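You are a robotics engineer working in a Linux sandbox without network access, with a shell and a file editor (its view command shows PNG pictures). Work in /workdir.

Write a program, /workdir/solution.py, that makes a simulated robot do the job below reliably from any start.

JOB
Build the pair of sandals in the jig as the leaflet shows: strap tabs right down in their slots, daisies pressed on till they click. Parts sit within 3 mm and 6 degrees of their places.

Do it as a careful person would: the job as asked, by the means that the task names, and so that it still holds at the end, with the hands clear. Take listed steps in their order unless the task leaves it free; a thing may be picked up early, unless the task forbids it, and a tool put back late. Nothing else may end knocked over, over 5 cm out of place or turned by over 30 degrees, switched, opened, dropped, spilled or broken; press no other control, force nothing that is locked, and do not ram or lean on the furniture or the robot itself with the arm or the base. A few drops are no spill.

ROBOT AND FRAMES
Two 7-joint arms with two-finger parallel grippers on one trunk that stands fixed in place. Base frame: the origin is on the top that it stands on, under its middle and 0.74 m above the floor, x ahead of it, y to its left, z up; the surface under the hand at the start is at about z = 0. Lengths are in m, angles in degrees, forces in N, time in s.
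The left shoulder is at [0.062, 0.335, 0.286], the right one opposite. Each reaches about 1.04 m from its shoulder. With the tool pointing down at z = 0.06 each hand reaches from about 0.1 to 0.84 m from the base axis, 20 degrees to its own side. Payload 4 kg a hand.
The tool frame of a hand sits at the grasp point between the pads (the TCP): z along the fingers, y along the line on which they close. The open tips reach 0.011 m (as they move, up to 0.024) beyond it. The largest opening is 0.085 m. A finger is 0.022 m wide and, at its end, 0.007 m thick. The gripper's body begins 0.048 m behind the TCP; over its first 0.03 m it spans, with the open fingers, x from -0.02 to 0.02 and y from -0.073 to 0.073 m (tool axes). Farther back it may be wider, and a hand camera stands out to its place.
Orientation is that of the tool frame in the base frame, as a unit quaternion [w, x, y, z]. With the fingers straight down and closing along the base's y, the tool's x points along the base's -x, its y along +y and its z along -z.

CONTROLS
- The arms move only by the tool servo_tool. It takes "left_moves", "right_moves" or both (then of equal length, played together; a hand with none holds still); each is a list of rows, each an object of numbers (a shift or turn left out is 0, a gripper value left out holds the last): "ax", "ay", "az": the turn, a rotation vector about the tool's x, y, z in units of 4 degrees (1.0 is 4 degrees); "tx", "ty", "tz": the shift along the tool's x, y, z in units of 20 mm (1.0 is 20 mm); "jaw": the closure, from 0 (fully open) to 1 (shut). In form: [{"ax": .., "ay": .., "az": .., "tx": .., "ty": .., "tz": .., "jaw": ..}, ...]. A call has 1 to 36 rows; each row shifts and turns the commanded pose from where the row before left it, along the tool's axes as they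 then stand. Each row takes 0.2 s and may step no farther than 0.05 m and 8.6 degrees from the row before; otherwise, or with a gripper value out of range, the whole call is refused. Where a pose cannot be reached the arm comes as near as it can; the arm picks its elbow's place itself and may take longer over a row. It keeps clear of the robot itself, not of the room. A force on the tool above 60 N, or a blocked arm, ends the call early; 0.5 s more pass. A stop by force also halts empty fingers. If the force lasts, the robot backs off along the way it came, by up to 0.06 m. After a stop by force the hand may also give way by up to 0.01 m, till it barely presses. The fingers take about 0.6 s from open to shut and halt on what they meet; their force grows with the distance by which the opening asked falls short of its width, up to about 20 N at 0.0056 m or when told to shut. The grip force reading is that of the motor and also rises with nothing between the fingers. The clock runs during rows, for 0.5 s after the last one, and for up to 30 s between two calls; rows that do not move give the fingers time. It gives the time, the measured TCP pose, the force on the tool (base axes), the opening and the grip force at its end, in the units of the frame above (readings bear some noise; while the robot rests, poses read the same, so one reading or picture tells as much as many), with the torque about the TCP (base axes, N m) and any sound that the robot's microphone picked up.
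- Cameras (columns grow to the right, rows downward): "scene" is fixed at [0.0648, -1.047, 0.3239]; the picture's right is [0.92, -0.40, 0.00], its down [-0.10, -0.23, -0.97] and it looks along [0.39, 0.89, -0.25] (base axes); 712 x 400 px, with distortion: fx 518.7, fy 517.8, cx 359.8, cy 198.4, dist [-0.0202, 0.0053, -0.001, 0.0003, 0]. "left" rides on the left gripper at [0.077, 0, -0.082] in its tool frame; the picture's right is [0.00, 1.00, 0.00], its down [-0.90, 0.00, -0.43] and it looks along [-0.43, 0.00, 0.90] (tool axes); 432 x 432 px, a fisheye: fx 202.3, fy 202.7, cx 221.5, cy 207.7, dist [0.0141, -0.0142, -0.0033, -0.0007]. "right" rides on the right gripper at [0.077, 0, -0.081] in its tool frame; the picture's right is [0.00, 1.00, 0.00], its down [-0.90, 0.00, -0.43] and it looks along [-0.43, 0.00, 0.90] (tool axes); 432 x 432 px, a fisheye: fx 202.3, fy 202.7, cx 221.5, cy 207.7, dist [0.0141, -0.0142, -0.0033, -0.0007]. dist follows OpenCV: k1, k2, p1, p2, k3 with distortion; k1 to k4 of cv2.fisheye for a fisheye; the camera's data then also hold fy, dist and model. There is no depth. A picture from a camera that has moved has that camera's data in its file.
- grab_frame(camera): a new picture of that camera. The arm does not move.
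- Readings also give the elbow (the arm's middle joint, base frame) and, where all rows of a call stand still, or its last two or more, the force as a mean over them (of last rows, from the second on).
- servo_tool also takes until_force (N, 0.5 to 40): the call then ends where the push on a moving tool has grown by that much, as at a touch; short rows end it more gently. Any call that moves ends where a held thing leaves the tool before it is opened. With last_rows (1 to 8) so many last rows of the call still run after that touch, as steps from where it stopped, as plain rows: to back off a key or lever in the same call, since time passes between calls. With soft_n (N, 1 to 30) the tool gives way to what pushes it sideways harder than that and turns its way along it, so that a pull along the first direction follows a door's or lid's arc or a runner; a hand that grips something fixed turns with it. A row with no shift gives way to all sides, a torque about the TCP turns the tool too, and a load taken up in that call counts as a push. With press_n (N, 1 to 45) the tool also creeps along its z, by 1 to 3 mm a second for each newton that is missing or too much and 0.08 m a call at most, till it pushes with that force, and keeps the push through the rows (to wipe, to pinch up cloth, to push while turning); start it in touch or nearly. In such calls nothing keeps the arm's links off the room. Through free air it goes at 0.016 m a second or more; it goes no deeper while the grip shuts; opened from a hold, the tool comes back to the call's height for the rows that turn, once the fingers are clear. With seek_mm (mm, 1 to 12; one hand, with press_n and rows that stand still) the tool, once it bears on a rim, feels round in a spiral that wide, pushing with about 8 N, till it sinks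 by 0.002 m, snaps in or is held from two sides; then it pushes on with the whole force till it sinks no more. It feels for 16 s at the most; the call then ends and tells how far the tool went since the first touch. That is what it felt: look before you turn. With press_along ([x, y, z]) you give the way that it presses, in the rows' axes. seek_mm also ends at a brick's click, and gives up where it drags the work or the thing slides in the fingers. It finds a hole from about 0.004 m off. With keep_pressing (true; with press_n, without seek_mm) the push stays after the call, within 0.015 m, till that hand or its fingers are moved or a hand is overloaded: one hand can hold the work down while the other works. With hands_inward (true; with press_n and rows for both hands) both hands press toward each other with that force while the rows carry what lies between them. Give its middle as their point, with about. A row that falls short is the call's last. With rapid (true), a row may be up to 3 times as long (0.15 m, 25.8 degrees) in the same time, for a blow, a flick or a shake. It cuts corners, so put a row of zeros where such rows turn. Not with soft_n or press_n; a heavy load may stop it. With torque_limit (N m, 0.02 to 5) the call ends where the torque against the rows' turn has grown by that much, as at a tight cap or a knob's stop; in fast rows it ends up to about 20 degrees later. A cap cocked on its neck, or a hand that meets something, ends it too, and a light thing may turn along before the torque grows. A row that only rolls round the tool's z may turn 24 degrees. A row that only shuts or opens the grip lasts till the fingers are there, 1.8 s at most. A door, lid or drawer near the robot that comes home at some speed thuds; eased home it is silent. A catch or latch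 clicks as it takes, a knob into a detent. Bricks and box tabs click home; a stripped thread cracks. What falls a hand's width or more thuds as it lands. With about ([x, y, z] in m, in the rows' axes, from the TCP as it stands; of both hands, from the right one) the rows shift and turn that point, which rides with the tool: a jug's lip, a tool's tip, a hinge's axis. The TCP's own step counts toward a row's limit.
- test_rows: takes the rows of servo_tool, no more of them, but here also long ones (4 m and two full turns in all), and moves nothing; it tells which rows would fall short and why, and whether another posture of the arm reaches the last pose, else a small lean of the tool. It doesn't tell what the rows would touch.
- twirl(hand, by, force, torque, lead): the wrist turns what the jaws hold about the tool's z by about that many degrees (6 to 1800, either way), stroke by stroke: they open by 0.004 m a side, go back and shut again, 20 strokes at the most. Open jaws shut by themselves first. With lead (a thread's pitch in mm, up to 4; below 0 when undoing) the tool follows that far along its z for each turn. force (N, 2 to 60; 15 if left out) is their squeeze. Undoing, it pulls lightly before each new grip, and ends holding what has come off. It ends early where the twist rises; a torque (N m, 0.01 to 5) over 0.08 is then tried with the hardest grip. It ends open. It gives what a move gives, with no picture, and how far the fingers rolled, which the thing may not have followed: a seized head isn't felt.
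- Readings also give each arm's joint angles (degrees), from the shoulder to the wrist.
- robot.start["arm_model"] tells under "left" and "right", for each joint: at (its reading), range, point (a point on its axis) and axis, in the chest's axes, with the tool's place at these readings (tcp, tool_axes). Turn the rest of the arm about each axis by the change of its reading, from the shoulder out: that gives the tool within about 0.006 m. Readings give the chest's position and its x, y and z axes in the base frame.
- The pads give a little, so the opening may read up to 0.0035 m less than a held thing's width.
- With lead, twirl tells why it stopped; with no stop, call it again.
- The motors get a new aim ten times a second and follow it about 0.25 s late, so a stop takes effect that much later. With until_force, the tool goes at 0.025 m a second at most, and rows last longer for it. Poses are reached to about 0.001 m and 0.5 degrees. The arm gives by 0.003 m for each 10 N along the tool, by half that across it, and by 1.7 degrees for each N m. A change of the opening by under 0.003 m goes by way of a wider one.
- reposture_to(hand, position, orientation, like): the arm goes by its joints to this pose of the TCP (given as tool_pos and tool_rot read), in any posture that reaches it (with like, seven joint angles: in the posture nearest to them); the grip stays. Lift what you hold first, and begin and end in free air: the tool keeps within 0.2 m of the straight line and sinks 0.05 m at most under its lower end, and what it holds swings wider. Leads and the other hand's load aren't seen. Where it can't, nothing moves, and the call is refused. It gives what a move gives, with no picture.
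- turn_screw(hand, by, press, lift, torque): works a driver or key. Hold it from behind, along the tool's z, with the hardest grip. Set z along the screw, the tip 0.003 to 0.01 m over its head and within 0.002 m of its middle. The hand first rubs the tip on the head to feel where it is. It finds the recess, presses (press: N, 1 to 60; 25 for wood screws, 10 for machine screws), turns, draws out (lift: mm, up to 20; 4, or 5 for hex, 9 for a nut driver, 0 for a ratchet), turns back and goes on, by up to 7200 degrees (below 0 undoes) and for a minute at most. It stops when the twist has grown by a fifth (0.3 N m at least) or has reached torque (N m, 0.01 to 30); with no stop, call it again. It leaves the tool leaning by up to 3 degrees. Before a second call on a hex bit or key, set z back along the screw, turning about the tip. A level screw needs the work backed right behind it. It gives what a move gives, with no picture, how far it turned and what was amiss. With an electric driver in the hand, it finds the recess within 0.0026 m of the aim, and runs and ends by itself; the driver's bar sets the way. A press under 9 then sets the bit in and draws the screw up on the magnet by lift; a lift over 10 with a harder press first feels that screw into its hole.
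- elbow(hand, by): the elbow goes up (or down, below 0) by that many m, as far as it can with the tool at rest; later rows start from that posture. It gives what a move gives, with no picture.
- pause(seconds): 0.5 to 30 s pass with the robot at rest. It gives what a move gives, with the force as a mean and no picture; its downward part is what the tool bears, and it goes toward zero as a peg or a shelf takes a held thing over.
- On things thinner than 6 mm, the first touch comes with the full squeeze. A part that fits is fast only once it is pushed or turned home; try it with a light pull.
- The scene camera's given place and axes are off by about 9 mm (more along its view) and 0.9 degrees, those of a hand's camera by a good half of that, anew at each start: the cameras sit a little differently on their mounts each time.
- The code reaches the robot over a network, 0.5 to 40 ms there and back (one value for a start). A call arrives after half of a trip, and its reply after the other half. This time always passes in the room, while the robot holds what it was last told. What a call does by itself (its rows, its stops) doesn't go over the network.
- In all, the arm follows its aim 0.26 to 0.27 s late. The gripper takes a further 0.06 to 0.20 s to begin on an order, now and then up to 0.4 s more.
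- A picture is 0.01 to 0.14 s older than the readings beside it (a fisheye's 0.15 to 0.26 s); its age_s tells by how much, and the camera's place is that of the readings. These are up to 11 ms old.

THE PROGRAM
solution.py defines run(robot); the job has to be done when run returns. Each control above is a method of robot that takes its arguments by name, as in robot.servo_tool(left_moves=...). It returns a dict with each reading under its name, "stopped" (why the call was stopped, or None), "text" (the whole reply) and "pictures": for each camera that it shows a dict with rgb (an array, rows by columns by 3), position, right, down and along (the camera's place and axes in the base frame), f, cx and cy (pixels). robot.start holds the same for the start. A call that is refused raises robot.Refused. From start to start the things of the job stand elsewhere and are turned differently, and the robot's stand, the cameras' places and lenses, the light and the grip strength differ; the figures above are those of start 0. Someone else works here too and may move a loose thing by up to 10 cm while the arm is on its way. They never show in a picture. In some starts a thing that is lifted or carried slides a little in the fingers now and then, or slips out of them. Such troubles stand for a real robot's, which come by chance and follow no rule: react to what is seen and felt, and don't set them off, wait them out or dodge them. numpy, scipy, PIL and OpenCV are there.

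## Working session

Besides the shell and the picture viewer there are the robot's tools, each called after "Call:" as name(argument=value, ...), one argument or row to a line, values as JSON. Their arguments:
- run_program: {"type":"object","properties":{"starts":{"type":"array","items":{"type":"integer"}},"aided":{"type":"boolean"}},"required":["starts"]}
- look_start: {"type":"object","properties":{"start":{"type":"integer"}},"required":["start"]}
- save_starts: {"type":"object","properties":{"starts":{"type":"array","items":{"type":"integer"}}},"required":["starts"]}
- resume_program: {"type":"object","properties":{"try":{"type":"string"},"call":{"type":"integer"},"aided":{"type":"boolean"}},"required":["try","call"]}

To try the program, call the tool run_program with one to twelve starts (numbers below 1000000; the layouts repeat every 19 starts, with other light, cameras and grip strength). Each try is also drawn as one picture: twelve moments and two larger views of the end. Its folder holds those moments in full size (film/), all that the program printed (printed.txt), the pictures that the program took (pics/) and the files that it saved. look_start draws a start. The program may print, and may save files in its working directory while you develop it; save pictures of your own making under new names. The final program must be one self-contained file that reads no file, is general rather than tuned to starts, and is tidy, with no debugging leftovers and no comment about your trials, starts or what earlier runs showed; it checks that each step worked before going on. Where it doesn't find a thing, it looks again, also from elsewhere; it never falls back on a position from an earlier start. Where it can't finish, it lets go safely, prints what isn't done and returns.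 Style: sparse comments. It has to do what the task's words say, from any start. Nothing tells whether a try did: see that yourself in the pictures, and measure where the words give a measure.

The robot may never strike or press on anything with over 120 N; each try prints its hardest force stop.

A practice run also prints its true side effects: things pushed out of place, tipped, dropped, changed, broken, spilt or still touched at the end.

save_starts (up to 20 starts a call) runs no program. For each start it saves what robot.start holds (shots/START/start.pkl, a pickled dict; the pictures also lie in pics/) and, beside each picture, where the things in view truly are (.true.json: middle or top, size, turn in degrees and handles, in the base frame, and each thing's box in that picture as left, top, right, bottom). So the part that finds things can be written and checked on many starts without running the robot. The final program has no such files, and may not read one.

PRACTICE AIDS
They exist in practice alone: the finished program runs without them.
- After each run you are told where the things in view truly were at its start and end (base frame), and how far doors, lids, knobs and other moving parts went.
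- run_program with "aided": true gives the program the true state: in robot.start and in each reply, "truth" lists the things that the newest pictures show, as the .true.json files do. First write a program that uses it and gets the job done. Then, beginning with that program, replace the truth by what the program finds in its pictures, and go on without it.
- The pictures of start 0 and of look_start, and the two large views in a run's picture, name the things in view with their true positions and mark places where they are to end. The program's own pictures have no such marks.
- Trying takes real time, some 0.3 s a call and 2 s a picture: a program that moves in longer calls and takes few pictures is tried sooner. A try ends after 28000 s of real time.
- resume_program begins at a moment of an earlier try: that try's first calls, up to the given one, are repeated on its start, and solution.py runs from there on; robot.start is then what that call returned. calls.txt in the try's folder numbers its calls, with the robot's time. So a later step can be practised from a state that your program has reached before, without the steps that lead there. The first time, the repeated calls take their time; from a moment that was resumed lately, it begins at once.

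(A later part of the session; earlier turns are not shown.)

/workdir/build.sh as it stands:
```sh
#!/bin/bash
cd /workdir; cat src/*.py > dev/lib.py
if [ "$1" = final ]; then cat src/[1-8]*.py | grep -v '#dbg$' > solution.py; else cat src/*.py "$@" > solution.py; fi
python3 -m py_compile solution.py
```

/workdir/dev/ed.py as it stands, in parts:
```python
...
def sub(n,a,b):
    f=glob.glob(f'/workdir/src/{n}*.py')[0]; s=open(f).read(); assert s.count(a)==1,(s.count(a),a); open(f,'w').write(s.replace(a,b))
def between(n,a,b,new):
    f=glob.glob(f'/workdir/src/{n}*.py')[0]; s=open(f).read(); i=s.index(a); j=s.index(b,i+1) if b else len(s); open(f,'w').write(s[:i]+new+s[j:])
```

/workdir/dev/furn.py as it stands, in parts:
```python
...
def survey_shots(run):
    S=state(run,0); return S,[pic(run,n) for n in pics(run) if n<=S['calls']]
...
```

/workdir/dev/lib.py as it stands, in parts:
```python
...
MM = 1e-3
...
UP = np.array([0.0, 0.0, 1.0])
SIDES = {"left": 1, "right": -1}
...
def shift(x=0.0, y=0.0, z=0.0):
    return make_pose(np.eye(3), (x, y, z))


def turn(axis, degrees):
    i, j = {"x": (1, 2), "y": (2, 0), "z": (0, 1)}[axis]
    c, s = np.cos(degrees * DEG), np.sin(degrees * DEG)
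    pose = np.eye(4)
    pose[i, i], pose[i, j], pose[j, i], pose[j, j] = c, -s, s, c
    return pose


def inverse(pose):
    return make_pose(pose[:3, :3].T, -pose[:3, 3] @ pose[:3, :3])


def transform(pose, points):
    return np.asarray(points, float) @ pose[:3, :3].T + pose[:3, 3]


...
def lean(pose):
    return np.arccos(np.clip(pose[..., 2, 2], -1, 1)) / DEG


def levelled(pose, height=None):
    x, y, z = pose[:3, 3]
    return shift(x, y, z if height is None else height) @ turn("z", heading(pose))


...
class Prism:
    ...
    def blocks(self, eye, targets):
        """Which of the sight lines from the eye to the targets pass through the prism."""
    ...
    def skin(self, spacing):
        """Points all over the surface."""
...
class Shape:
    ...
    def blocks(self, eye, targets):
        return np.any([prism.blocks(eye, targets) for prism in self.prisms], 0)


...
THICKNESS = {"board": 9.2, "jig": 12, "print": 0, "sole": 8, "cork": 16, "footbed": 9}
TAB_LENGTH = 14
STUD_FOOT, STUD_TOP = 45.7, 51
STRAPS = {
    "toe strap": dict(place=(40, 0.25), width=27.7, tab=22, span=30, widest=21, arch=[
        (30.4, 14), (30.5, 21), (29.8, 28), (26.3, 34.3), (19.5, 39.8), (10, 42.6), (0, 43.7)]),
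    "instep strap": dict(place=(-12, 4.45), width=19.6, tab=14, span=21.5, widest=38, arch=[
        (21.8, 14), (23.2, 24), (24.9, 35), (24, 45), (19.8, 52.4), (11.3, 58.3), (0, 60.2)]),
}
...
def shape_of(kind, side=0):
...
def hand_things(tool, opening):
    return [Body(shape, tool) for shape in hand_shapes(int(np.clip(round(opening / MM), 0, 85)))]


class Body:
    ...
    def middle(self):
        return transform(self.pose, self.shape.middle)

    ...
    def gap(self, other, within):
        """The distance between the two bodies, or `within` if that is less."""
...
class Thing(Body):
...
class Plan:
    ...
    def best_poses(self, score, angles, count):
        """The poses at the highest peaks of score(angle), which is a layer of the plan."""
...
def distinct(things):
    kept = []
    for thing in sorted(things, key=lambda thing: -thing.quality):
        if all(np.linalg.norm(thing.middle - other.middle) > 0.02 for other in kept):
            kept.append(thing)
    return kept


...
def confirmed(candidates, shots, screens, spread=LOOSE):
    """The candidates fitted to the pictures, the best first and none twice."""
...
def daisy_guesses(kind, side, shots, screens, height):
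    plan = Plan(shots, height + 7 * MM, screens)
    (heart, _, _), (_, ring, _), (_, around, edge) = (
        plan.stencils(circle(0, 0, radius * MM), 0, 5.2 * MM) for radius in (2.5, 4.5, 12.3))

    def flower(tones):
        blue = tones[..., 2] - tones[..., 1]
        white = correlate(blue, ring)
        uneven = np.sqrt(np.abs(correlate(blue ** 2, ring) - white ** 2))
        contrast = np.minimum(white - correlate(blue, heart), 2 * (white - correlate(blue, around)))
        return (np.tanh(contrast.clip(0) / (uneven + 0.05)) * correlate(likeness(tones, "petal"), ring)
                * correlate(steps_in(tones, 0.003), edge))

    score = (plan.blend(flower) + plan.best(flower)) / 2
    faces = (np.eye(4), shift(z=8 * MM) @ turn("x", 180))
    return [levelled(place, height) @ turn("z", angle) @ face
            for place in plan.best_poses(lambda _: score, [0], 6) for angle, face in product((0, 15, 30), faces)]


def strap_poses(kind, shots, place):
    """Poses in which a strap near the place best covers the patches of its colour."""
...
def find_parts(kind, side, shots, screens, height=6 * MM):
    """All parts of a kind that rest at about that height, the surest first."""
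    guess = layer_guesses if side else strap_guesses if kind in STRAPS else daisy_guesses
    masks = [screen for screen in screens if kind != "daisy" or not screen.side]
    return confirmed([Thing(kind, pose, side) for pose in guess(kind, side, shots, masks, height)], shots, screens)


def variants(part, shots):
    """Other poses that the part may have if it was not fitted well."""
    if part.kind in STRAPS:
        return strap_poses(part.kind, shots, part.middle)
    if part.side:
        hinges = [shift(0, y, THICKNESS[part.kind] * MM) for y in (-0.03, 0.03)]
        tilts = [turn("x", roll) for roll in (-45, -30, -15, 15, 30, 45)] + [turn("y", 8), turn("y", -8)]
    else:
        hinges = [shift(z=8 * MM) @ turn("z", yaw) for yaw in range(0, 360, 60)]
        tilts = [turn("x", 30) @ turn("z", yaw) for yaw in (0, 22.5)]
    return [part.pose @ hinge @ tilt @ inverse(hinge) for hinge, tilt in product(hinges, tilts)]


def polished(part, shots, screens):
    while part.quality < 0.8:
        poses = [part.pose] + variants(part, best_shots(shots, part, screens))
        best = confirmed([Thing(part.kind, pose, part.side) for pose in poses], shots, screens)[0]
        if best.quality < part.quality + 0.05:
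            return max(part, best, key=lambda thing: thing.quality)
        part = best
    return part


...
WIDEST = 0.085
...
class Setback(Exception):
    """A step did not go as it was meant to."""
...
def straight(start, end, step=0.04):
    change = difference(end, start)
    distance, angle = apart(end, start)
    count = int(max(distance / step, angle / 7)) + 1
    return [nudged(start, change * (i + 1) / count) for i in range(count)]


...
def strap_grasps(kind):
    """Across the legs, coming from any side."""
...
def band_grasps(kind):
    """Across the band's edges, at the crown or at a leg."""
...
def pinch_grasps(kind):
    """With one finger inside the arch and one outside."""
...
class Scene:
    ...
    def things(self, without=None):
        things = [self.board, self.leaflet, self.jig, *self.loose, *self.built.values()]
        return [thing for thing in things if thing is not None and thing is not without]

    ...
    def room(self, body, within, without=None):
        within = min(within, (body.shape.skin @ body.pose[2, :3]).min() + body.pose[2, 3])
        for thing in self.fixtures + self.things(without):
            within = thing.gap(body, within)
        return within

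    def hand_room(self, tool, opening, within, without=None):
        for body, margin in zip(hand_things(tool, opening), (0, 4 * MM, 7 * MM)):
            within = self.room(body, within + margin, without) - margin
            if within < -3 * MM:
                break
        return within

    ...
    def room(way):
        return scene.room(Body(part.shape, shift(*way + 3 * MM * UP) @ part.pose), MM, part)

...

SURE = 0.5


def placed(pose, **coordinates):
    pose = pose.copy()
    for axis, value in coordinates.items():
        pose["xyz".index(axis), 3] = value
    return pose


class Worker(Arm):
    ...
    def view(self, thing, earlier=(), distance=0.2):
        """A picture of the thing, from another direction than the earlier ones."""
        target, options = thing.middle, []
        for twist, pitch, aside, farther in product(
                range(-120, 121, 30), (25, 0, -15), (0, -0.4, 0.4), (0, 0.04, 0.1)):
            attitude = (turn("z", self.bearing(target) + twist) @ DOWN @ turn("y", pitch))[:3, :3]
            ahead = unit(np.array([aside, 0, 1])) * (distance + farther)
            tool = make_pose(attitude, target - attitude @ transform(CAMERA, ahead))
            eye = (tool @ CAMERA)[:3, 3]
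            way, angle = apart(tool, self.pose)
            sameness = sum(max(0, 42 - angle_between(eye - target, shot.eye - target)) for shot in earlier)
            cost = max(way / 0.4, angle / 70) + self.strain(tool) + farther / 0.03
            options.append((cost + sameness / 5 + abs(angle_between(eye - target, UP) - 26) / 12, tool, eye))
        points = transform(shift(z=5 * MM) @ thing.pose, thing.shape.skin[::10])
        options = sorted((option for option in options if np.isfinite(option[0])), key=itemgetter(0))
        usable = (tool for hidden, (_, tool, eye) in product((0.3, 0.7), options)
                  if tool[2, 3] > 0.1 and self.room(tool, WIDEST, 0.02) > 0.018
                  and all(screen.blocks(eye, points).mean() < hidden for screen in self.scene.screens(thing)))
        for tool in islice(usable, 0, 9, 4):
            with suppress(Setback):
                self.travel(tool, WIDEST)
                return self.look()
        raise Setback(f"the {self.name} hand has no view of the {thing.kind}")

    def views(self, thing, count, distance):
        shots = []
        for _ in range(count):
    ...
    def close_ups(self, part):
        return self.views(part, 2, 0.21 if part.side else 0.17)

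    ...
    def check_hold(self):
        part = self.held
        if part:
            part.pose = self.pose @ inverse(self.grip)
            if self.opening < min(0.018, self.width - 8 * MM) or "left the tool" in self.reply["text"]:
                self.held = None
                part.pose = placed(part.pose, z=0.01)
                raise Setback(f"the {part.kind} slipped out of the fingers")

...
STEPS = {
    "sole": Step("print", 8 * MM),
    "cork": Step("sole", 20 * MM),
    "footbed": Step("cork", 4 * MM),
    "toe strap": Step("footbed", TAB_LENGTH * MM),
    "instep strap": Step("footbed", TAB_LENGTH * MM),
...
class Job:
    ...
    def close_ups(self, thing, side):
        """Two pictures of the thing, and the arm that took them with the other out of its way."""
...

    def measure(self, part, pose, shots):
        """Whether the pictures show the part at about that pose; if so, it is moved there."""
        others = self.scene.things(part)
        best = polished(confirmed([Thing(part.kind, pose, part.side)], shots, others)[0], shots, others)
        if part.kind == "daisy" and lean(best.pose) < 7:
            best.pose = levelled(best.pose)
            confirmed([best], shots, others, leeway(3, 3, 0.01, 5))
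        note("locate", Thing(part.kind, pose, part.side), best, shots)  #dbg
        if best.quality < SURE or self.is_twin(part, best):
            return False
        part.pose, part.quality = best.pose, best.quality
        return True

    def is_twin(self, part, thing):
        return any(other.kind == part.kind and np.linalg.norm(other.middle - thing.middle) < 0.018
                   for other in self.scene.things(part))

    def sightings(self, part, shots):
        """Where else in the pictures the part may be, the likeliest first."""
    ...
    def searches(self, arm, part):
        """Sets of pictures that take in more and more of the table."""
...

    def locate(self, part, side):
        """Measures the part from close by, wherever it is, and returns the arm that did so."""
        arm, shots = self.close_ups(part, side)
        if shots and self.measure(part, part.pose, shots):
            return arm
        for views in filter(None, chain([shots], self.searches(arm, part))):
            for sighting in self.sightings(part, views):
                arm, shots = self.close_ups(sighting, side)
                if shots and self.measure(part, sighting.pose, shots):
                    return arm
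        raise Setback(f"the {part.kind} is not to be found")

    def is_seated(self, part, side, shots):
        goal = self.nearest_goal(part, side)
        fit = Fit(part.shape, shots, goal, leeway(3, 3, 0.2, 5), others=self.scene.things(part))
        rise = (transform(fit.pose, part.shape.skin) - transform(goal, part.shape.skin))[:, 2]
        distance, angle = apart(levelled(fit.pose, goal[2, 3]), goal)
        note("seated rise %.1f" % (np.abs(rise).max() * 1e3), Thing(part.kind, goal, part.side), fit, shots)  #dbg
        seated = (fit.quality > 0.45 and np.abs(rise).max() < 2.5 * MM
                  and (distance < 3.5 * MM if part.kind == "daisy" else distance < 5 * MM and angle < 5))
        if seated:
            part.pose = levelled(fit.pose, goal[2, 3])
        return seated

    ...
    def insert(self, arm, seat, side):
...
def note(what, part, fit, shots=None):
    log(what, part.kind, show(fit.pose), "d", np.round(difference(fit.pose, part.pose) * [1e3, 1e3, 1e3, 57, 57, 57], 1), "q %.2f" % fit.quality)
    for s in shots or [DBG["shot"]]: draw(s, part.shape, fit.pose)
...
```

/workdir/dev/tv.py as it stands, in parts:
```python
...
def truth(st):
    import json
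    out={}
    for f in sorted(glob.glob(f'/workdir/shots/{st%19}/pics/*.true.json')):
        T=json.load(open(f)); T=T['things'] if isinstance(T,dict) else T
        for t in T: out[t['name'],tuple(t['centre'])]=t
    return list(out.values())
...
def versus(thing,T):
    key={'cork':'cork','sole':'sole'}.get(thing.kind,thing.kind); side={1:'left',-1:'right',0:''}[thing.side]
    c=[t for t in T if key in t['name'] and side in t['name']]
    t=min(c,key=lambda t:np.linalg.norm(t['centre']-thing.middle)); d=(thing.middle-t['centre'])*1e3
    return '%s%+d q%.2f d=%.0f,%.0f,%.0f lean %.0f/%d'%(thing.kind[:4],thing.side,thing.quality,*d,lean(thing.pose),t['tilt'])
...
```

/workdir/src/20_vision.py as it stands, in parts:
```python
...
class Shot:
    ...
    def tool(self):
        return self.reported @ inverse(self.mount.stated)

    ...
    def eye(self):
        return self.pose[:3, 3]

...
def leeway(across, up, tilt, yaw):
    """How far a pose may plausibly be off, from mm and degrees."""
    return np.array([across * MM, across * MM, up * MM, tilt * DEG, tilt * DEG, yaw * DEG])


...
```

```bash
cd /workdir && cat dev/tv.py dev/lost.py dev/mklost.py dev/held.py dev/furn.py dev/ed.py dev/resume.py; ls runs | tail -40; df -h /workdir | tail -1
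```

```text
import sys,pickle,time,glob;sys.path.insert(0,'/workdir/dev')
from lib import *
import lib
from vis import load,grid
np.set_printoptions(precision=2,suppress=True,linewidth=170)
def mounts(start): return {h:Mount(start['pictures'][h],np.array(start[h+'_tool_pos'])) for h in SIDES}
def show(T): return '[%.1f %.1f %.1f] yaw %.1f lean %.1f'%(*T[:3,3]*1000,heading(T),lean(T))
def overlay(shot,shape,pose,k=3,size=None,others=(),reach=2):
    im=cv2.resize(shot.rgb[...,::-1].astype(np.uint8),None,fx=k,fy=k,interpolation=cv2.INTER_CUBIC)
    for e in shape.edges:
        P,px,n=visible_edges(shot,shape,e,pose,others)
        if not len(P): continue
        off,ok=find_edges(shot,e,px,n,reach)
        for p,o,g in zip(px,off,ok):
            cv2.circle(im,tuple(int(round(v*8)) for v in (p+0.5)*k-0.5),6,(0,255,0) if g and abs(o)<0.7 else (0,255,255) if g else (255,0,0),-1,cv2.LINE_AA,3)
    if size:
        c=shot.project(transform(pose,shape.middle))*k; im=cv2.getRectSubPix(im,size,tuple(float(round(v)) for v in c))
    return im
def closeups():
    S={}
    for run,st,n,x0 in (('004_start0',0,8,[0.289,-0.11]),('005_start4',4,4,[0.339,-0.01])):
        M=mounts(load(f'/workdir/shots/{st}/start.pkl'))
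        for f in glob.glob(f'/workdir/runs/{run}/*.pkl'):
            p=load(f); S[st,f.split('/')[-1][:-4]]=Shot(p,M[p['hand']],p['width'])
        for h in SIDES:
            T,q=calibrate(M[h],[S[st,f'jig_{h}{i}'] for i in range(n)],shift(*x0,0.0092))
            print(h,show(T),'%.2f'%q,difference(M[h].error,np.eye(4))*1000,M[h].stated[:3,3]*1000)
    return S
def truth(st):
    import json
    out={}
    for f in sorted(glob.glob(f'/workdir/shots/{st%19}/pics/*.true.json')):
        T=json.load(open(f)); T=T['things'] if isinstance(T,dict) else T
        for t in T: out[t['name'],tuple(t['centre'])]=t
    return list(out.values())
def survey(st):
    d=f'/workdir/runs/007_start{st}/'; s0=load(d+'start.pkl'); M=mounts(s0); S={}
    for f in glob.glob(d+'*[0-9].pkl'):
        p=load(f); S[f.split('/')[-1][:-4]]=Shot(p,M[p['hand']],p['width'])
    for h in SIDES: S['start_'+h]=Shot(s0['pictures'][h],M[h],0.085)
    return M,S
def versus(thing,T):
    key={'cork':'cork','sole':'sole'}.get(thing.kind,thing.kind); side={1:'left',-1:'right',0:''}[thing.side]
    c=[t for t in T if key in t['name'] and side in t['name']]
    t=min(c,key=lambda t:np.linalg.norm(t['centre']-thing.middle)); d=(thing.middle-t['centre'])*1e3
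    return '%s%+d q%.2f d=%.0f,%.0f,%.0f lean %.0f/%d'%(thing.kind[:4],thing.side,thing.quality,*d,lean(thing.pose),t['tilt'])
def state(run,n=9999):
    fs=[f for f in glob.glob(f'/workdir/runs/{run}*/s[0-9]*.pkl')]; fs.sort(key=lambda f:int(f.split('/')[-1][1:-4]))
    return load(([f for f in fs if int(f.split('/')[-1][1:-4])<=n] or fs[:1])[-1])
_M={}
def mount(run,h):
    if (run,h) not in _M:
        S=state(run,0); m=_M[run,h]=Mount.__new__(Mount); m.arm_error=np.eye(4); m.grey=None; vars(m).update(S['arms'][SIDES[h]]['mount'])
        if m.grey is None:
            ring=transform(S['jig'][1],at_height(along_outline(1.2*shape_of('jig').prisms[0].outline,.005)[0],0))
            m.grey=grey_of([s.colours(ring) for s in [s for s in (pic(run,n) for n in pics(run) if 9<n<45) if s.name==h][:4]])
    return _M[run,h]
def pic(run,n):
    p=load(glob.glob(f'/workdir/runs/{run}*/p{n:03d}.pkl')[0]); s=Shot(p,mount(run,p['hand']),p['width']); s.held=p['held']; s.name=p['hand']; return s
def pics(run): return sorted(int(f.split('/')[-1][1:-4]) for f in glob.glob(f'/workdir/runs/{run}*/p[0-9]*.pkl'))
def job(run,n):
    j=load_state(None,state(run,n))
    for a in j.arms.values(): a.mount=mount(run,a.name)
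    return j
lib.log=lambda *a:print(*a); lib.draw=lambda *a:None
# lost.py KIND [run filter]: sightings on saved searches
import sys;sys.path.insert(0,'/workdir/dev')
from tv import *
lib.log=lambda *a:None
for run,n,(kind,side),views,(p,ln,q) in load('/workdir/dev/lost.pkl'):
    if not any(k in kind for k in sys.argv[1].split(',')) or sys.argv[2:] and not any(a in f'{run}:{n}' for a in sys.argv[2:]): continue
    j=job(run,n); part=j.pick_part(kind,side); t=time.time(); S=j.sightings(part,[pic(run,v) for v in views])
    print(run[1:3]+run[9:],n,kind[:4],len(views),'lean %.0f q%.2f |'%(ln,q),' '.join('%s%.0f/l%.0f/q%.2f'%('*' if (d:=np.linalg.norm(s.pose[:3,3]*1e3-p))<14 else '',d,lean(s.pose),s.quality) for s in S),'%.0fs'%(time.time()-t),flush=True)
import sys,re;sys.path.insert(0,'/workdir/dev')
from tv import *
cases=[]
T={('025_start114','cork'):(301,-97,49),('025_start126','daisy'):(188,-91,27)}
for f in sorted(glob.glob('/workdir/runs/02[2-9]*/log.txt')+glob.glob('/workdir/runs/03*/log.txt')):
    run=f.split('/')[-2]; L=[l for l in open(f) if l.split()[2:3] not in ([],['.']) and l.split()[0].isdigit()]; P=pics(run); guess=None; step=None
    for i,l in enumerate(L):
        n=int(l.split()[0])
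        if '=====' in l: m=re.search(r'===== (.*) (-?1)',l); step=(m[1],int(m[2])); cnt=0
        if ' sightings ' in l and step:
            prev=int(L[i-1].split()[0]); views=[p for p in P if prev<p<=n] or [p for p in P if p<=n][-2:]
            truth=None
            for k in L[i:]:
                m=re.search(r'locate .*? \[(.*?)\] yaw (\S+) lean (\S+).* q (\S+)',k)
                if m and float(m[4])>.55: truth=(np.array(m[1].split(),float),float(m[3]),float(m[4])); break
                if '=====' in k: break
            if (run,step[0]) in T: truth=(np.array(T[run,step[0]]),-1,-1)
            cnt+=1
            if truth and len(views)<=3 and cnt<12: cases.append((run,n,step,views,truth))
pickle.dump(cases,open('/workdir/dev/lost.pkl','wb'))
import collections; print(collections.Counter(c[2][0] for c in cases))
import sys,re;sys.path.insert(0,'/workdir/dev')
from tv import *
from collections import defaultdict
Q=defaultdict(list)
for run in sys.argv[2:]:
    for n in pics(run):
        s=pic(run,n)
        if s.held and re.search(sys.argv[1],s.held[0]):
            kind,side,grip=s.held; pads=s.tool@shift(z=.014); depth,pitch=(0.05,0.2) if kind=='daisy' else (1.5,6)
            f=Fit(shape_of(kind,side),[s],s.tool@inverse(grip),np.array([3*MM,.4*MM,depth*MM,1.5*DEG,pitch*DEG,1.5*DEG]),(8,5,3,2),frame=pads)
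            Q[kind].append(np.r_[f.quality,difference(inverse(s.tool)@f.pose,inverse(grip))*[1e3,1e3,1e3,57,57,57]])
for k,q in Q.items(): q=np.array(q); print(k,len(q),np.percentile(q[:,0],[0,5,20,50,90]),q[:,1:].mean(0),q[:,1:].std(0))
import sys;sys.path.insert(0,'/workdir/dev')
from tv import *
def survey_shots(run):
    S=state(run,0); return S,[pic(run,n) for n in pics(run) if n<=S['calls']]
if __name__=='__main__':
  for d in sorted(sum((glob.glob(f'/workdir/runs/{p}*') for p in sys.argv[2:]),[])):
    run=d.split('/')[-1]; S,shots=survey_shots(run); T={t['name']:t for t in truth(int(run[9:]))}
    b,l,w=[t.pose for t in find_furniture(shots)] if sys.argv[1]=='new' else (S['board'][1],S['leaflet'][1],S['fixtures'][1][1])
    B,L=T['sandal board'],T['sandal leaflet']
    print(run,'L%d'%(int(run[9:])%19),'board',((b[:2,3]-B['centre'][:2])*1e3).round(),'%.1f'%(heading(b)-B['yaw']-90),'leaflet',((l[:2,3]-L['centre'][:2])*1e3).round(),'%.0f'%(heading(l)-L['yaw']-90),'edge %.0f'%((w[0,3]-B['centre'][0])*1e3))
import glob
def sub(n,a,b):
    f=glob.glob(f'/workdir/src/{n}*.py')[0]; s=open(f).read(); assert s.count(a)==1,(s.count(a),a); open(f,'w').write(s.replace(a,b))
def between(n,a,b,new):
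    f=glob.glob(f'/workdir/src/{n}*.py')[0]; s=open(f).read(); i=s.index(a); j=s.index(b,i+1) if b else len(s); open(f,'w').write(s[:i]+new+s[j:])
# python3 dev/resume.py RUN CALL [extra.py] : build solution.py that goes on from a saved state
import sys,glob,pickle,subprocess,numpy as np
S=pickle.load(open(glob.glob(f'/workdir/runs/{sys.argv[1]}*/s{int(sys.argv[2]):03d}.pkl')[0],'rb'))
np.set_printoptions(precision=12,threshold=10000)
code='\nfrom numpy import array, float32\nSTATE = %r\nJob0 = Job\ndef _init(self, robot): vars(self).update(vars(load_state(robot, STATE)))\nJob.__init__ = _init\nJob.prepare = lambda self: None\n'%S
if len(sys.argv)>3: code+=open(sys.argv[3]).read()
open('/tmp/resume.py','w').write(code); subprocess.run(['/workdir/build.sh','/tmp/resume.py'])
017_start77
017_start78
017_start79
018_start80
018_start82
018_start95
018_start96
018_start97
018_start98
019_start82
020_start82
021_start82
022_start83
022_start84
022_start85
022_start86
022_start87
022_start88
022_start89
022_start90
022_start91
022_start92
022_start93
022_start94
023_start100
023_start101
023_start102
023_start107
023_start108
023_start109
023_start112
024_start12
024_start9
025_start114
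025_start116
025_start117
025_start118
025_start126
025_start127
025_start128
/dev/vda        252G  7.2G   74G   9% /
```

```bash
cd /workdir && ./build.sh && cat > dev/surv.py <<'E'
# surv.py KINDS RUN...
import sys;sys.path.insert(0,'/workdir/dev')
from tv import *
from furn import survey_shots
for d in sorted(sum((glob.glob(f'/workdir/runs/{p}*') for p in sys.argv[2:]),[])):
    run=d.split('/')[-1]
    try: S,shots=survey_shots(run)
    except Exception as e: continue
    T=truth(int(run[9:])); leaflet=Thing(*S['leaflet'][:3]); t=time.time(); out=[]
    for kind in [k for k in STEPS if any(a in k for a in sys.argv[1].split(','))]:
        sides = SIDES.values() if kind in THICKNESS else [0]
        found = distinct(part for side in sides for part in find_parts(kind, side, shots, [leaflet]))
        out+=[versus(p,T) for p in found[:3]]
    print(run[1:3]+run[9:],'L%d'%(int(run[9:])%19),' | '.join(out),'%.0fs'%(time.time()-t),flush=True)
E
(python3 dev/surv.py daisy 017 018 022 > /tmp/a.txt 2>&1 & python3 dev/surv.py daisy 023 025 > /tmp/b.txt 2>&1; wait); cat /tmp/a.txt /tmp/b.txt
```

```text
1776 L0 dais+0 q0.85 d=0,-0,0 lean 3/0 | dais+0 q0.72 d=-0,0,-1 lean 1/0 5s
1777 L1 dais+0 q0.89 d=-0,0,-1 lean 3/0 | dais+0 q0.87 d=-0,0,-0 lean 4/0 5s
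1778 L2 dais+0 q0.86 d=-1,1,-0 lean 3/0 | dais+0 q0.77 d=-1,1,-2 lean 5/0 5s
1779 L3 dais+0 q0.94 d=0,0,-1 lean 2/0 | dais+0 q0.91 d=-0,0,-2 lean 2/0 | dais+0 q0.46 d=-180,186,0 lean 136/0 6s
1880 L4 dais+0 q0.90 d=-0,1,-3 lean 3/0 | dais+0 q0.84 d=1,-0,-1 lean 3/0 5s
1882 L6 dais+0 q0.89 d=1,1,-2 lean 4/0 | dais+0 q0.73 d=1,0,-2 lean 2/0 | dais+0 q0.19 d=-147,-296,7 lean 155/0 6s
1895 L0 dais+0 q0.85 d=1,1,-1 lean 4/0 | dais+0 q0.83 d=-1,0,-1 lean 1/0 5s
1896 L1 dais+0 q0.88 d=-1,0,-1 lean 1/0 | dais+0 q0.83 d=-1,1,-0 lean 3/0 | dais+0 q0.22 d=-194,-22,17 lean 151/0 5s
1897 L2 dais+0 q0.83 d=-2,-1,2 lean 2/0 | dais+0 q0.83 d=0,0,-2 lean 6/0 5s
1898 L3 dais+0 q0.95 d=-1,1,-3 lean 2/0 | dais+0 q0.88 d=-0,1,-3 lean 3/0 5s
2284 L8 dais+0 q0.93 d=-1,-1,0 lean 8/0 | dais+0 q0.89 d=-1,-0,0 lean 3/0 5s
2285 L9 dais+0 q0.84 d=-0,0,-1 lean 2/0 | dais+0 q0.64 d=0,2,-0 lean 149/39 5s
2286 L10 dais+0 q0.91 d=0,1,-1 lean 2/0 | dais+0 q0.89 d=-0,0,0 lean 3/0 | dais+0 q0.22 d=-383,-137,-8 lean 164/0 5s
2287 L11 dais+0 q0.83 d=0,1,-0 lean 4/0 | dais+0 q0.81 d=2,2,-2 lean 4/0 5s
2291 L15 dais+0 q0.89 d=1,1,-1 lean 3/0 | dais+0 q0.87 d=-1,1,1 lean 3/0 5s
2292 L16 dais+0 q0.92 d=1,-0,-2 lean 1/0 | dais+0 q0.92 d=-0,-0,-0 lean 4/0 | dais+0 q0.47 d=-393,-421,-0 lean 156/0 6s
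2294 L18 dais+0 q0.90 d=-0,-0,-1 lean 5/0 | dais+0 q0.90 d=-1,0,-0 lean 3/0 5s
23100 L5 dais+0 q0.92 d=-0,1,0 lean 3/0 | dais+0 q0.88 d=0,0,-1 lean 2/0 5s
23101 L6 dais+0 q0.90 d=1,-0,-2 lean 2/0 | dais+0 q0.78 d=-0,0,-1 lean 3/0 | dais+0 q0.45 d=-299,-634,-5 lean 148/0 7s
23102 L7 dais+0 q0.89 d=0,1,-1 lean 3/0 | dais+0 q0.81 d=0,0,-0 lean 3/0 5s
23107 L12 dais+0 q0.89 d=1,1,-0 lean 6/0 | dais+0 q0.79 d=1,1,-2 lean 5/0 | dais+0 q0.17 d=-241,286,0 lean 177/0 6s
23108 L13 dais+0 q0.94 d=1,-0,-2 lean 1/0 | dais+0 q0.92 d=-1,-0,-1 lean 2/0 5s
23109 L14 dais+0 q0.94 d=-1,1,-1 lean 2/0 | dais+0 q0.90 d=0,0,-2 lean 4/0 5s
23112 L17 dais+0 q0.91 d=192,347,-10 lean 3/0 | dais+0 q0.85 d=-0,0,1 lean 3/0 5s
25114 L0 dais+0 q0.92 d=-1,-0,0 lean 2/0 | dais+0 q0.72 d=-1,2,-1 lean 2/0 | dais+0 q0.12 d=-144,-348,1 lean 173/0 6s
25116 L2 dais+0 q0.86 d=-1,-0,1 lean 5/0 | dais+0 q0.69 d=1,0,-1 lean 4/0 5s
25117 L3 dais+0 q0.92 d=-0,1,-1 lean 0/0 | dais+0 q0.91 d=-1,0,-1 lean 3/0 | dais+0 q0.46 d=-180,186,-1 lean 135/0 6s
25118 L4 dais+0 q0.96 d=0,0,-2 lean 1/0 | dais+0 q0.92 d=1,1,-0 lean 3/0 | dais+0 q0.49 d=-190,245,0 lean 136/0 5s
25126 L12 dais+0 q0.72 d=-0,1,-0 lean 5/0 | dais+0 q0.71 d=0,0,2 lean 169/0 | dais+0 q0.41 d=-279,189,6 lean 155/0 5s
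25127 L13 dais+0 q0.93 d=-0,0,-1 lean 3/0 | dais+0 q0.89 d=-0,1,-1 lean 1/0 | dais+0 q0.17 d=-289,248,10 lean 145/0 6s
25128 L14 dais+0 q0.93 d=0,0,-2 lean 2/0 | dais+0 q0.92 d=-0,1,-1 lean 3/0 5s
```

```bash
cd /workdir && cat > /tmp/e.py <<'E'
import sys;sys.path.insert(0,'/workdir/dev')
from ed import *
sub('10','''STUD_FOOT, STUD_TOP = 45.7, 51
''','''STUD_FOOT, STUD_TOP = 45.7, 51
FACE_DOWN = shift(z=8 * MM) @ turn("x", 180)
''')
sub('30','''    faces = (np.eye(4), shift(z=8 * MM) @ turn("x", 180))
    return [levelled(place, height) @ turn("z", angle) @ face
            for place in plan.best_poses(lambda _: score, [0], 6) for angle, face in product((0, 15, 30), faces)]
''','''    places = plan.best_poses(lambda _: score, [0], 6)
    return [levelled(place, height) @ turn("z", yaw) @ face
            for place, yaw, face in product(places, (0, 15, 30), (np.eye(4), FACE_DOWN))]
''')
between('30','def variants(','def polished(','''def variants(part, shots):
    """Other poses that the part may have if it was not fitted well."""
    if part.kind in STRAPS:
        return strap_poses(part.kind, shots, part.middle)
    if part.kind == "daisy":
        level = levelled(part.pose, part.middle[2] - part.shape.middle[2])
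        hinges = [shift(z=8 * MM) @ turn("z", yaw) for yaw in range(0, 360, 60)]
        poses = [level @ hinge @ turn("x", 30) @ inverse(hinge) for hinge in hinges] + [level, part.pose]
        return [pose @ turn("z", yaw) @ face
                for pose, yaw, face in product(poses, (0, 22.5), (np.eye(4), FACE_DOWN))]
    hinges = [shift(0, y, THICKNESS[part.kind] * MM) for y in (-0.03, 0.03)]
    tilts = [turn("x", roll) for roll in (-45, -30, -15, 15, 30, 45)] + [turn("y", 8), turn("y", -8)]
    return [part.pose @ hinge @ tilt @ inverse(hinge) for hinge, tilt in product(hinges, tilts)]


''')
between('70','    def measure(','    def is_twin(','''    def measure(self, part, shots):
        """Whether the pictures show the part about where it is thought to be; if so, it is moved there."""
        others = self.scene.things(part)
        best = polished(confirmed([Thing(part.kind, part.pose, part.side)], shots, others)[0], shots, others)
        if part.kind == "daisy" and lean(best.pose) < 7:
            best.pose = levelled(best.pose)
            confirmed([best], shots, others, leeway(3, 3, 0.01, 5))
        note("locate", part, best, shots)  #dbg
        if best.quality < SURE or self.is_twin(part, best):
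            return False
        part.pose, part.quality = best.pose, best.quality
        return True

''')
between('70','    def locate(','    def is_seated(','''    def locate(self, part, side):
        """Measures the part from close by, wherever it is, and returns the arm that did so."""
        arm, shots = self.close_ups(part, side)
        if shots and self.measure(part, shots):
            return arm
        expected, part.quality = part.pose, 0
        for views in filter(None, chain([shots], self.searches(arm, part))):
            for sighting in self.sightings(part, views):
                part.pose = sighting.pose
                arm, shots = self.close_ups(part, side)
                if shots and self.measure(part, shots):
                    return arm
                part.pose = expected
        raise Setback(f"the {part.kind} is not to be found")

''')
sub('60','''                part.pose = placed(part.pose, z=0.01)
''','''                part.pose, part.quality = self.scene.landing(part), 0
''')
sub('50','''    def hand_room(self''','''    def landing(self, part):
        """Where the part would come down if it fell straight."""
        pose = part.pose
        while self.room(Body(part.shape, pose), 4 * MM, part) > 3 * MM:
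            pose = shift(z=-3 * MM) @ pose
        return pose

    def hand_room(self''')
between('60','        points = transform(shift(z=5 * MM) @ thing.pose','        for tool in islice(usable','''        options = sorted((option for option in options if np.isfinite(option[0])), key=itemgetter(0))
        points = transform(shift(z=5 * MM) @ thing.pose, thing.shape.skin[::10])
        lowest = 0.1 if all(part.quality for part in self.scene.loose) else ABOVE_ALL

        def hidden(eye):
            return np.any([other.blocks(eye, points) for other in self.scene.things(thing)], 0).mean()

        always = hidden(target + distance * UP)
        usable = (tool for share, (_, tool, eye) in product((0.25, 0.6), options)
                  if tool[2, 3] > lowest and hidden(eye) < always + share
                  and self.room(tool, WIDEST, 0.02) > 0.018)
''')
sub('60','''SURE = 0.5
''','''SURE = 0.5
# A hand at this height clears a lost part, even one that has landed on a sandal.
ABOVE_ALL = 0.14
''')
E
python3 /tmp/e.py && ./build.sh && grep -h "locate daisy" runs/02[235]*/log.txt | awk '{print $NF}' | sort -n | tr '\n' ' '; echo; grep -n "DROP daisy" runs/025*/log.txt; python3 dev/held.py daisy 023_start100 023_start101 023_start102 023_start108 023_start109 023_start112
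```

```text
0.00 0.00 0.00 0.00 0.00 0.00 0.00 0.00 0.00 0.00 0.00 0.00 0.00 0.00 0.00 0.00 0.00 0.00 0.00 0.00 0.00 0.00 0.00 0.00 0.00 0.00 0.00 0.00 0.00 0.01 0.01 0.01 0.01 0.01 0.01 0.02 0.02 0.02 0.02 0.02 0.03 0.03 0.03 0.04 0.04 0.05 0.07 0.07 0.07 0.07 0.07 0.07 0.07 0.07 0.07 0.08 0.08 0.08 0.08 0.09 0.09 0.09 0.10 0.10 0.10 0.11 0.11 0.13 0.14 0.14 0.15 0.15 0.26 0.36 0.68 0.74 0.77 0.80 0.81 0.81 0.82 0.82 0.82 0.83 0.83 0.84 0.84 0.84 0.84 0.84 0.84 0.84 0.85 0.85 0.85 0.85 0.85 0.85 0.85 0.85 0.86 0.86 0.86 0.86 0.86 0.86 0.86 0.87 0.87 0.87 0.87 0.87 0.87 0.88 0.88 0.88 0.88 0.88 0.88 0.88 0.89 0.89 0.89 0.89 0.89 0.89 0.90 0.90 0.90 0.90 0.90 0.90 0.90 0.90 0.90 0.90 0.90 0.92 0.92 
runs/025_start116/log.txt:693: 814  1330 DROP daisy [403.2 -34.2 112.2] yaw 39.6 lean 0.2
runs/025_start116/log.txt:806: 974  1596 DROP daisy [364.9 -222.9 98.1] yaw 73.1 lean 0.3
runs/025_start117/log.txt:852:1066  1897 DROP daisy [425.9 86.3 112.6] yaw -89.4 lean 0.2
runs/025_start117/log.txt:901:1121  1971 DROP daisy [452.1 -179.9 112.6] yaw 142.3 lean 0.2
runs/025_start126/log.txt:869:1057  1916 DROP daisy [184.6 -124.5 113.1] yaw -1.4 lean 0.3
runs/025_start128/log.txt:763: 867  1410 DROP daisy [366.7 -74.3 113.4] yaw 90.8 lean 0.4
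runs/025_start128/log.txt:817: 929  1496 DROP daisy [381.3 -216.7 113.7] yaw 133.9 lean 0.2
daisy 36 [0.38 0.52 0.61 0.65 0.72] [-0.17  0.05 -0.   -0.08 -0.01  0.04] [0.38 0.14 0.   0.17 0.01 0.16]
```

```bash
cd /workdir && cat > /tmp/t.py <<'E'
import sys;sys.path.insert(0,'/workdir/dev')
from tv import *
for kind in STRAPS:
    body=Body(shape_of(kind),np.eye(4))
    for name,G in (('pinch',pinch_grasps(kind)),('band',band_grasps(kind)),('legs',strap_grasps(kind))):
        g=[min(body.gap(h,0.006) for back in (0,.008,.016,.03) for h in hand_things(g.tool@shift(z=-back),g.opening)[:2])*1e3 for g in G]
        print(kind,name,len(G)); print(np.round(g).astype(int).reshape(-1,{'pinch':20,'band':36,'legs':48}[name]))
E
python3 /tmp/t.py; grep -B6 "cannot get round" runs/025*/log.txt | grep -E "plan|hover|round|touch" | cut -c1-220
```

```text
toe strap pinch 160
[[ 6  6  6  6  0  0  6  6 -6 -6  6  6  0  0  6  6 -6 -6  6  6]
 [ 6  6  6  6  0  0  6  6 -6 -6  6  6  0  0  6  6 -6 -6  6  6]
 [ 4  4  4  4 -1 -1  2  2 -6 -6  4  4 -1 -1  4  4 -6 -6  2  2]
 [ 4  4  4  4 -1 -1  2  2 -6 -6  4  4 -1 -1  4  4 -6 -6  2  2]
 [ 4  4  0  0  1  1 -3 -3 -3 -3  4  4  1  1  0  0 -3 -3 -3 -3]
 [ 4  4  0  0  1  1 -4 -4 -3 -3  4  4  1  1  0  0 -3 -3 -4 -4]
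 [ 5  5 -1 -1  4  4 -6 -6 -1 -1  5  5  4  4 -1 -1 -1 -1 -6 -6]
 [ 5  5 -1 -1  4  4 -6 -6 -1 -1  5  5  4  4 -1 -1 -1 -1 -6 -6]]
toe strap band 108
[[6 4 6 4 6 4 6 4 6 4 6 4 6 4 6 4 6 4 6 4 6 4 6 4 6 4 6 4 6 4 6 4 6 4 6 4]
 [6 4 6 4 6 4 6 4 6 4 6 4 6 4 6 4 6 4 6 4 6 4 6 4 6 4 6 4 6 4 6 4 6 4 6 4]
 [6 4 6 4 6 4 6 4 6 4 6 4 6 4 6 4 6 4 6 4 6 4 6 4 6 4 6 4 6 4 6 4 6 4 6 4]]
toe strap legs 288
[[6 4 6 4 6 3 6 3 6 3 6 3 6 4 6 4 6 3 6 3 6 3 6 3 6 4 6 4 6 2 6 2 6 2 6 2 6 4 6 4 5 0 5 0 5 0 5 0]
 [6 4 6 4 6 1 6 1 6 1 6 1 6 4 6 4 6 1 6 1 6 1 6 1 6 4 6 4 6 2 6 2 6 2 6 2 6 4 6 4 6 2 6 2 6 2 6 2]
 [6 4 6 4 6 2 6 2 6 2 6 2 6 4 6 4 6 3 6 3 6 3 6 3 6 4 6 4 6 3 6 3 6 3 6 3 6 4 6 4 6 3 6 3 6 3 6 3]
 [6 4 6 4 6 3 6 3 6 3 6 3 6 4 6 4 6 3 6 3 6 3 6 3 6 4 6 4 6 2 6 2 6 2 6 2 6 4 6 4 6 2 6 2 6 2 6 2]
 [6 4 6 4 6 2 6 2 6 2 6 2 6 4 6 4 6 1 6 1 6 1 6 1 6 4 6 4 6 1 6 1 6 1 6 1 6 4 6 4 5 0 5 0 5 0 5 0]
 [6 4 6 4 6 2 6 2 6 2 6 2 6 4 6 4 6 3 6 3 6 3 6 3 6 4 6 4 6 3 6 3 6 3 6 3 6 4 6 4 6 3 6 3 6 3 6 3]]
instep strap pinch 160
[[ 6  6  6  6  6  6  6  6  2  2  6  6  6  6  6  6  2  2  6  6]
 [ 6  6  6  6  6  6  6  6  2  2  6  6  6  6  6  6  2  2  6  6]
 [ 6  6  6  6  3  3  6  6 -2 -2  6  6  3  3  6  6 -2 -2  6  6]
 [ 6  6  6  6  3  3  6  6 -3 -3  6  6  3  3  6  6 -3 -3  6  6]
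 [ 5  5  4  4  0  0  1  1 -4 -4  5  5  0  0  4  4 -4 -4  1  1]
 [ 5  5  4  4  0  0  1  1 -4 -4  5  5  0  0  4  4 -4 -4  1  1]
 [ 4  4  0  0  2  2 -3 -3 -2 -2  4  4  2  2  0  0 -2 -2 -3 -3]
 [ 4  4  0  0  2  2 -4 -4 -2 -2  4  4  2  2  0  0 -2 -2 -4 -4]]
instep strap band 108
[[6 4 6 4 6 4 6 4 6 4 6 4 6 4 6 4 6 4 6 4 6 4 6 4 6 4 6 4 6 4 6 4 6 4 6 4]
 [6 4 6 4 6 4 6 4 6 4 6 4 6 4 6 4 6 4 6 4 6 4 6 4 6 4 6 4 6 4 6 4 6 4 6 4]
 [6 4 6 4 6 4 6 4 6 4 6 4 6 4 6 4 6 4 6 4 6 4 6 4 6 4 6 4 6 4 6 4 6 4 6 4]]
instep strap legs 288
[[6 4 6 4 6 3 6 3 6 3 6 3 6 4 6 4 6 4 6 4 6 4 6 4 6 4 6 4 6 4 6 4 6 4 6 4 6 4 6 4 6 2 6 2 6 2 6 2]
 [6 4 6 4 6 3 6 3 6 3 6 3 6 4 6 4 6 4 6 4 6 4 6 4 6 4 6 4 6 4 6 4 6 4 6 4 6 4 6 4 6 3 6 3 6 3 6 3]
 [6 4 6 4 6 4 6 4 6 4 6 4 6 4 6 4 6 4 6 4 6 4 6 4 6 4 6 4 6 3 6 3 6 3 6 3 6 4 6 4 6 4 6 4 6 4 6 4]
 [6 4 6 4 6 3 6 3 6 3 6 3 6 4 6 4 6 4 6 4 6 4 6 4 6 4 6 4 6 4 6 4 6 4 6 4 6 4 6 4 6 3 6 3 6 3 6 3]
 [6 4 6 4 6 4 6 4 6 4 6 4 6 4 6 4 6 4 6 4 6 4 6 4 6 4 6 4 6 3 6 3 6 3 6 3 6 4 6 4 6 2 6 2 6 2 6 2]
 [6 4 6 4 6 4 6 4 6 4 6 4 6 4 6 4 6 4 6 4 6 4 6 4 6 4 6 4 6 3 6 3 6 3 6 3 6 4 6 4 6 4 6 4 6 4 6 4]]
runs/025_start116/log.txt- 412   702 plan r10/10(2.4) r0/0(2.0) 56
runs/025_start116/log.txt- 416   705 hover footbed [297.8 24.5 19.7] yaw 13.5 lean 9.7 d [-0.1 -0.2 -0.1  0.1  0.1 -0.1] q 0.94
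runs/025_start116/log.txt: 416   705 SETBACK the fingers cannot get round the footbed
runs/025_start116/log.txt- 896  1490 plan r43/29(2.6) r0/15(1.1) 58
runs/025_start116/log.txt- 902  1504 hover daisy [402.5 -32.8 18.1] yaw 8.7 lean 42.8 d [-1.2 -0.6  0.  -0.  -0.   0.3] q 0.69
runs/025_start116/log.txt: 902  1504 SETBACK the fingers cannot get round the daisy
runs/025_start118/log.txt- 571   946 plan r91/26(3.6) r0/66(4.0) r0/0(0.3) r0/0(0.3) 177
runs/025_start118/log.txt- 575   955 hover toe strap [530.4 -156.6 23.6] yaw -19.7 lean 90.8 d [ 0.2  0.1 -0.1  0.1  0.3  0.5] q 0.72
runs/025_start118/log.txt- 576   958    . right 4 {'until_force': 5} err 11.3 0.2 [ 478.6 -163.9   64.3] F [-0.1 -0.9  0.6] J [ 37  37  -2 116  55  32  56] w 21.6 stopped in row 2: touch
runs/025_start118/log.txt: 576   958 SETBACK the fingers cannot get round the toe strap
runs/025_start126/log.txt- 650  1239 plan r152/46(2.8) r90/45(3.8) r90/45(1.3) r0/45(0.7) r0/15(0.6) r0/15(0.7) 345
runs/025_start126/log.txt- 654  1251 hover toe strap [186.7 -276.7 54.8] yaw 138.5 lean 151.9 d [-0.4 -0.8 -0.1 -0.   0.  -0. ] q 0.83
runs/025_start126/log.txt- 655  1254    . right 4 {'until_force': 5} err 12.2 0.2 [ 242.  -261.3   69.7] F [ 0.1 -1.3  0.6] J [  5  45  16 120 -26  66 -14] w 21.6 stopped in row 2: touch
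runs/025_start126/log.txt: 655  1254 SETBACK the fingers cannot get round the toe strap
runs/025_start126/log.txt- 749  1408 plan l89/45(3.1) l0/58(2.9) l0/0(0.0) l0/0(0.1) 94
runs/025_start126/log.txt- 753  1417 hover toe strap [535.3 227.7 14.1] yaw 49.5 lean 89.7 d [ 0.   1.3 -0.1 -0.5 -0.1  0.4] q 0.76
runs/025_start126/log.txt- 754  1420    . left 4 {'until_force': 5} err 15.6 0.4 [576.3 271.1  50.7] F [-0.1  0.   0.2] J [ -7  56  17  88 -61  72 -33] w 22.1 stopped in row 2: touch
runs/025_start126/log.txt: 754  1420 SETBACK the fingers cannot get round the toe strap
runs/025_start126/log.txt- 987  1804 plan r88/42(3.2) r0/47(3.0) r0/0(0.5) r0/0(0.5) 203
runs/025_start126/log.txt- 993  1816 hover instep strap [356.7 119.3 14.9] yaw 98.6 lean 88.2 d [-0.7  0.8  0.2  0.2 -0.1 -0.4] q 0.61
runs/025_start126/log.txt- 994  1819    . right 4 {'until_force': 5} err 11.4 0.1 [387.1  48.6  51.2] F [-0.5 -0.3  0.3] J [ -8  61 -54 123 -32 -11  98] w 21.5 stopped in row 2: touch
runs/025_start126/log.txt: 994  1819 SETBACK the fingers cannot get round the instep strap
runs/025_start128/log.txt- 172   288 plan l0/0(0.0) l0/0(0.1) 2
runs/025_start128/log.txt- 176   291 hover cork [343.9 23.5 9.0] yaw 0.2 lean 0.4 d [-0.3 -0.2  0.1 -0.   0.1 -0. ] q 0.79
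runs/025_start128/log.txt- 178   296    . left 3 {'until_force': 5} err 9.8 0.3 [316.8  27.   39.7] F [-0.7 -0.7  1.4] J [ 54  36   7 116  -9  29 -43] w 75.3 stopped in row 1: touch
runs/025_start128/log.txt: 178   296 SETBACK the fingers cannot get round the cork
```

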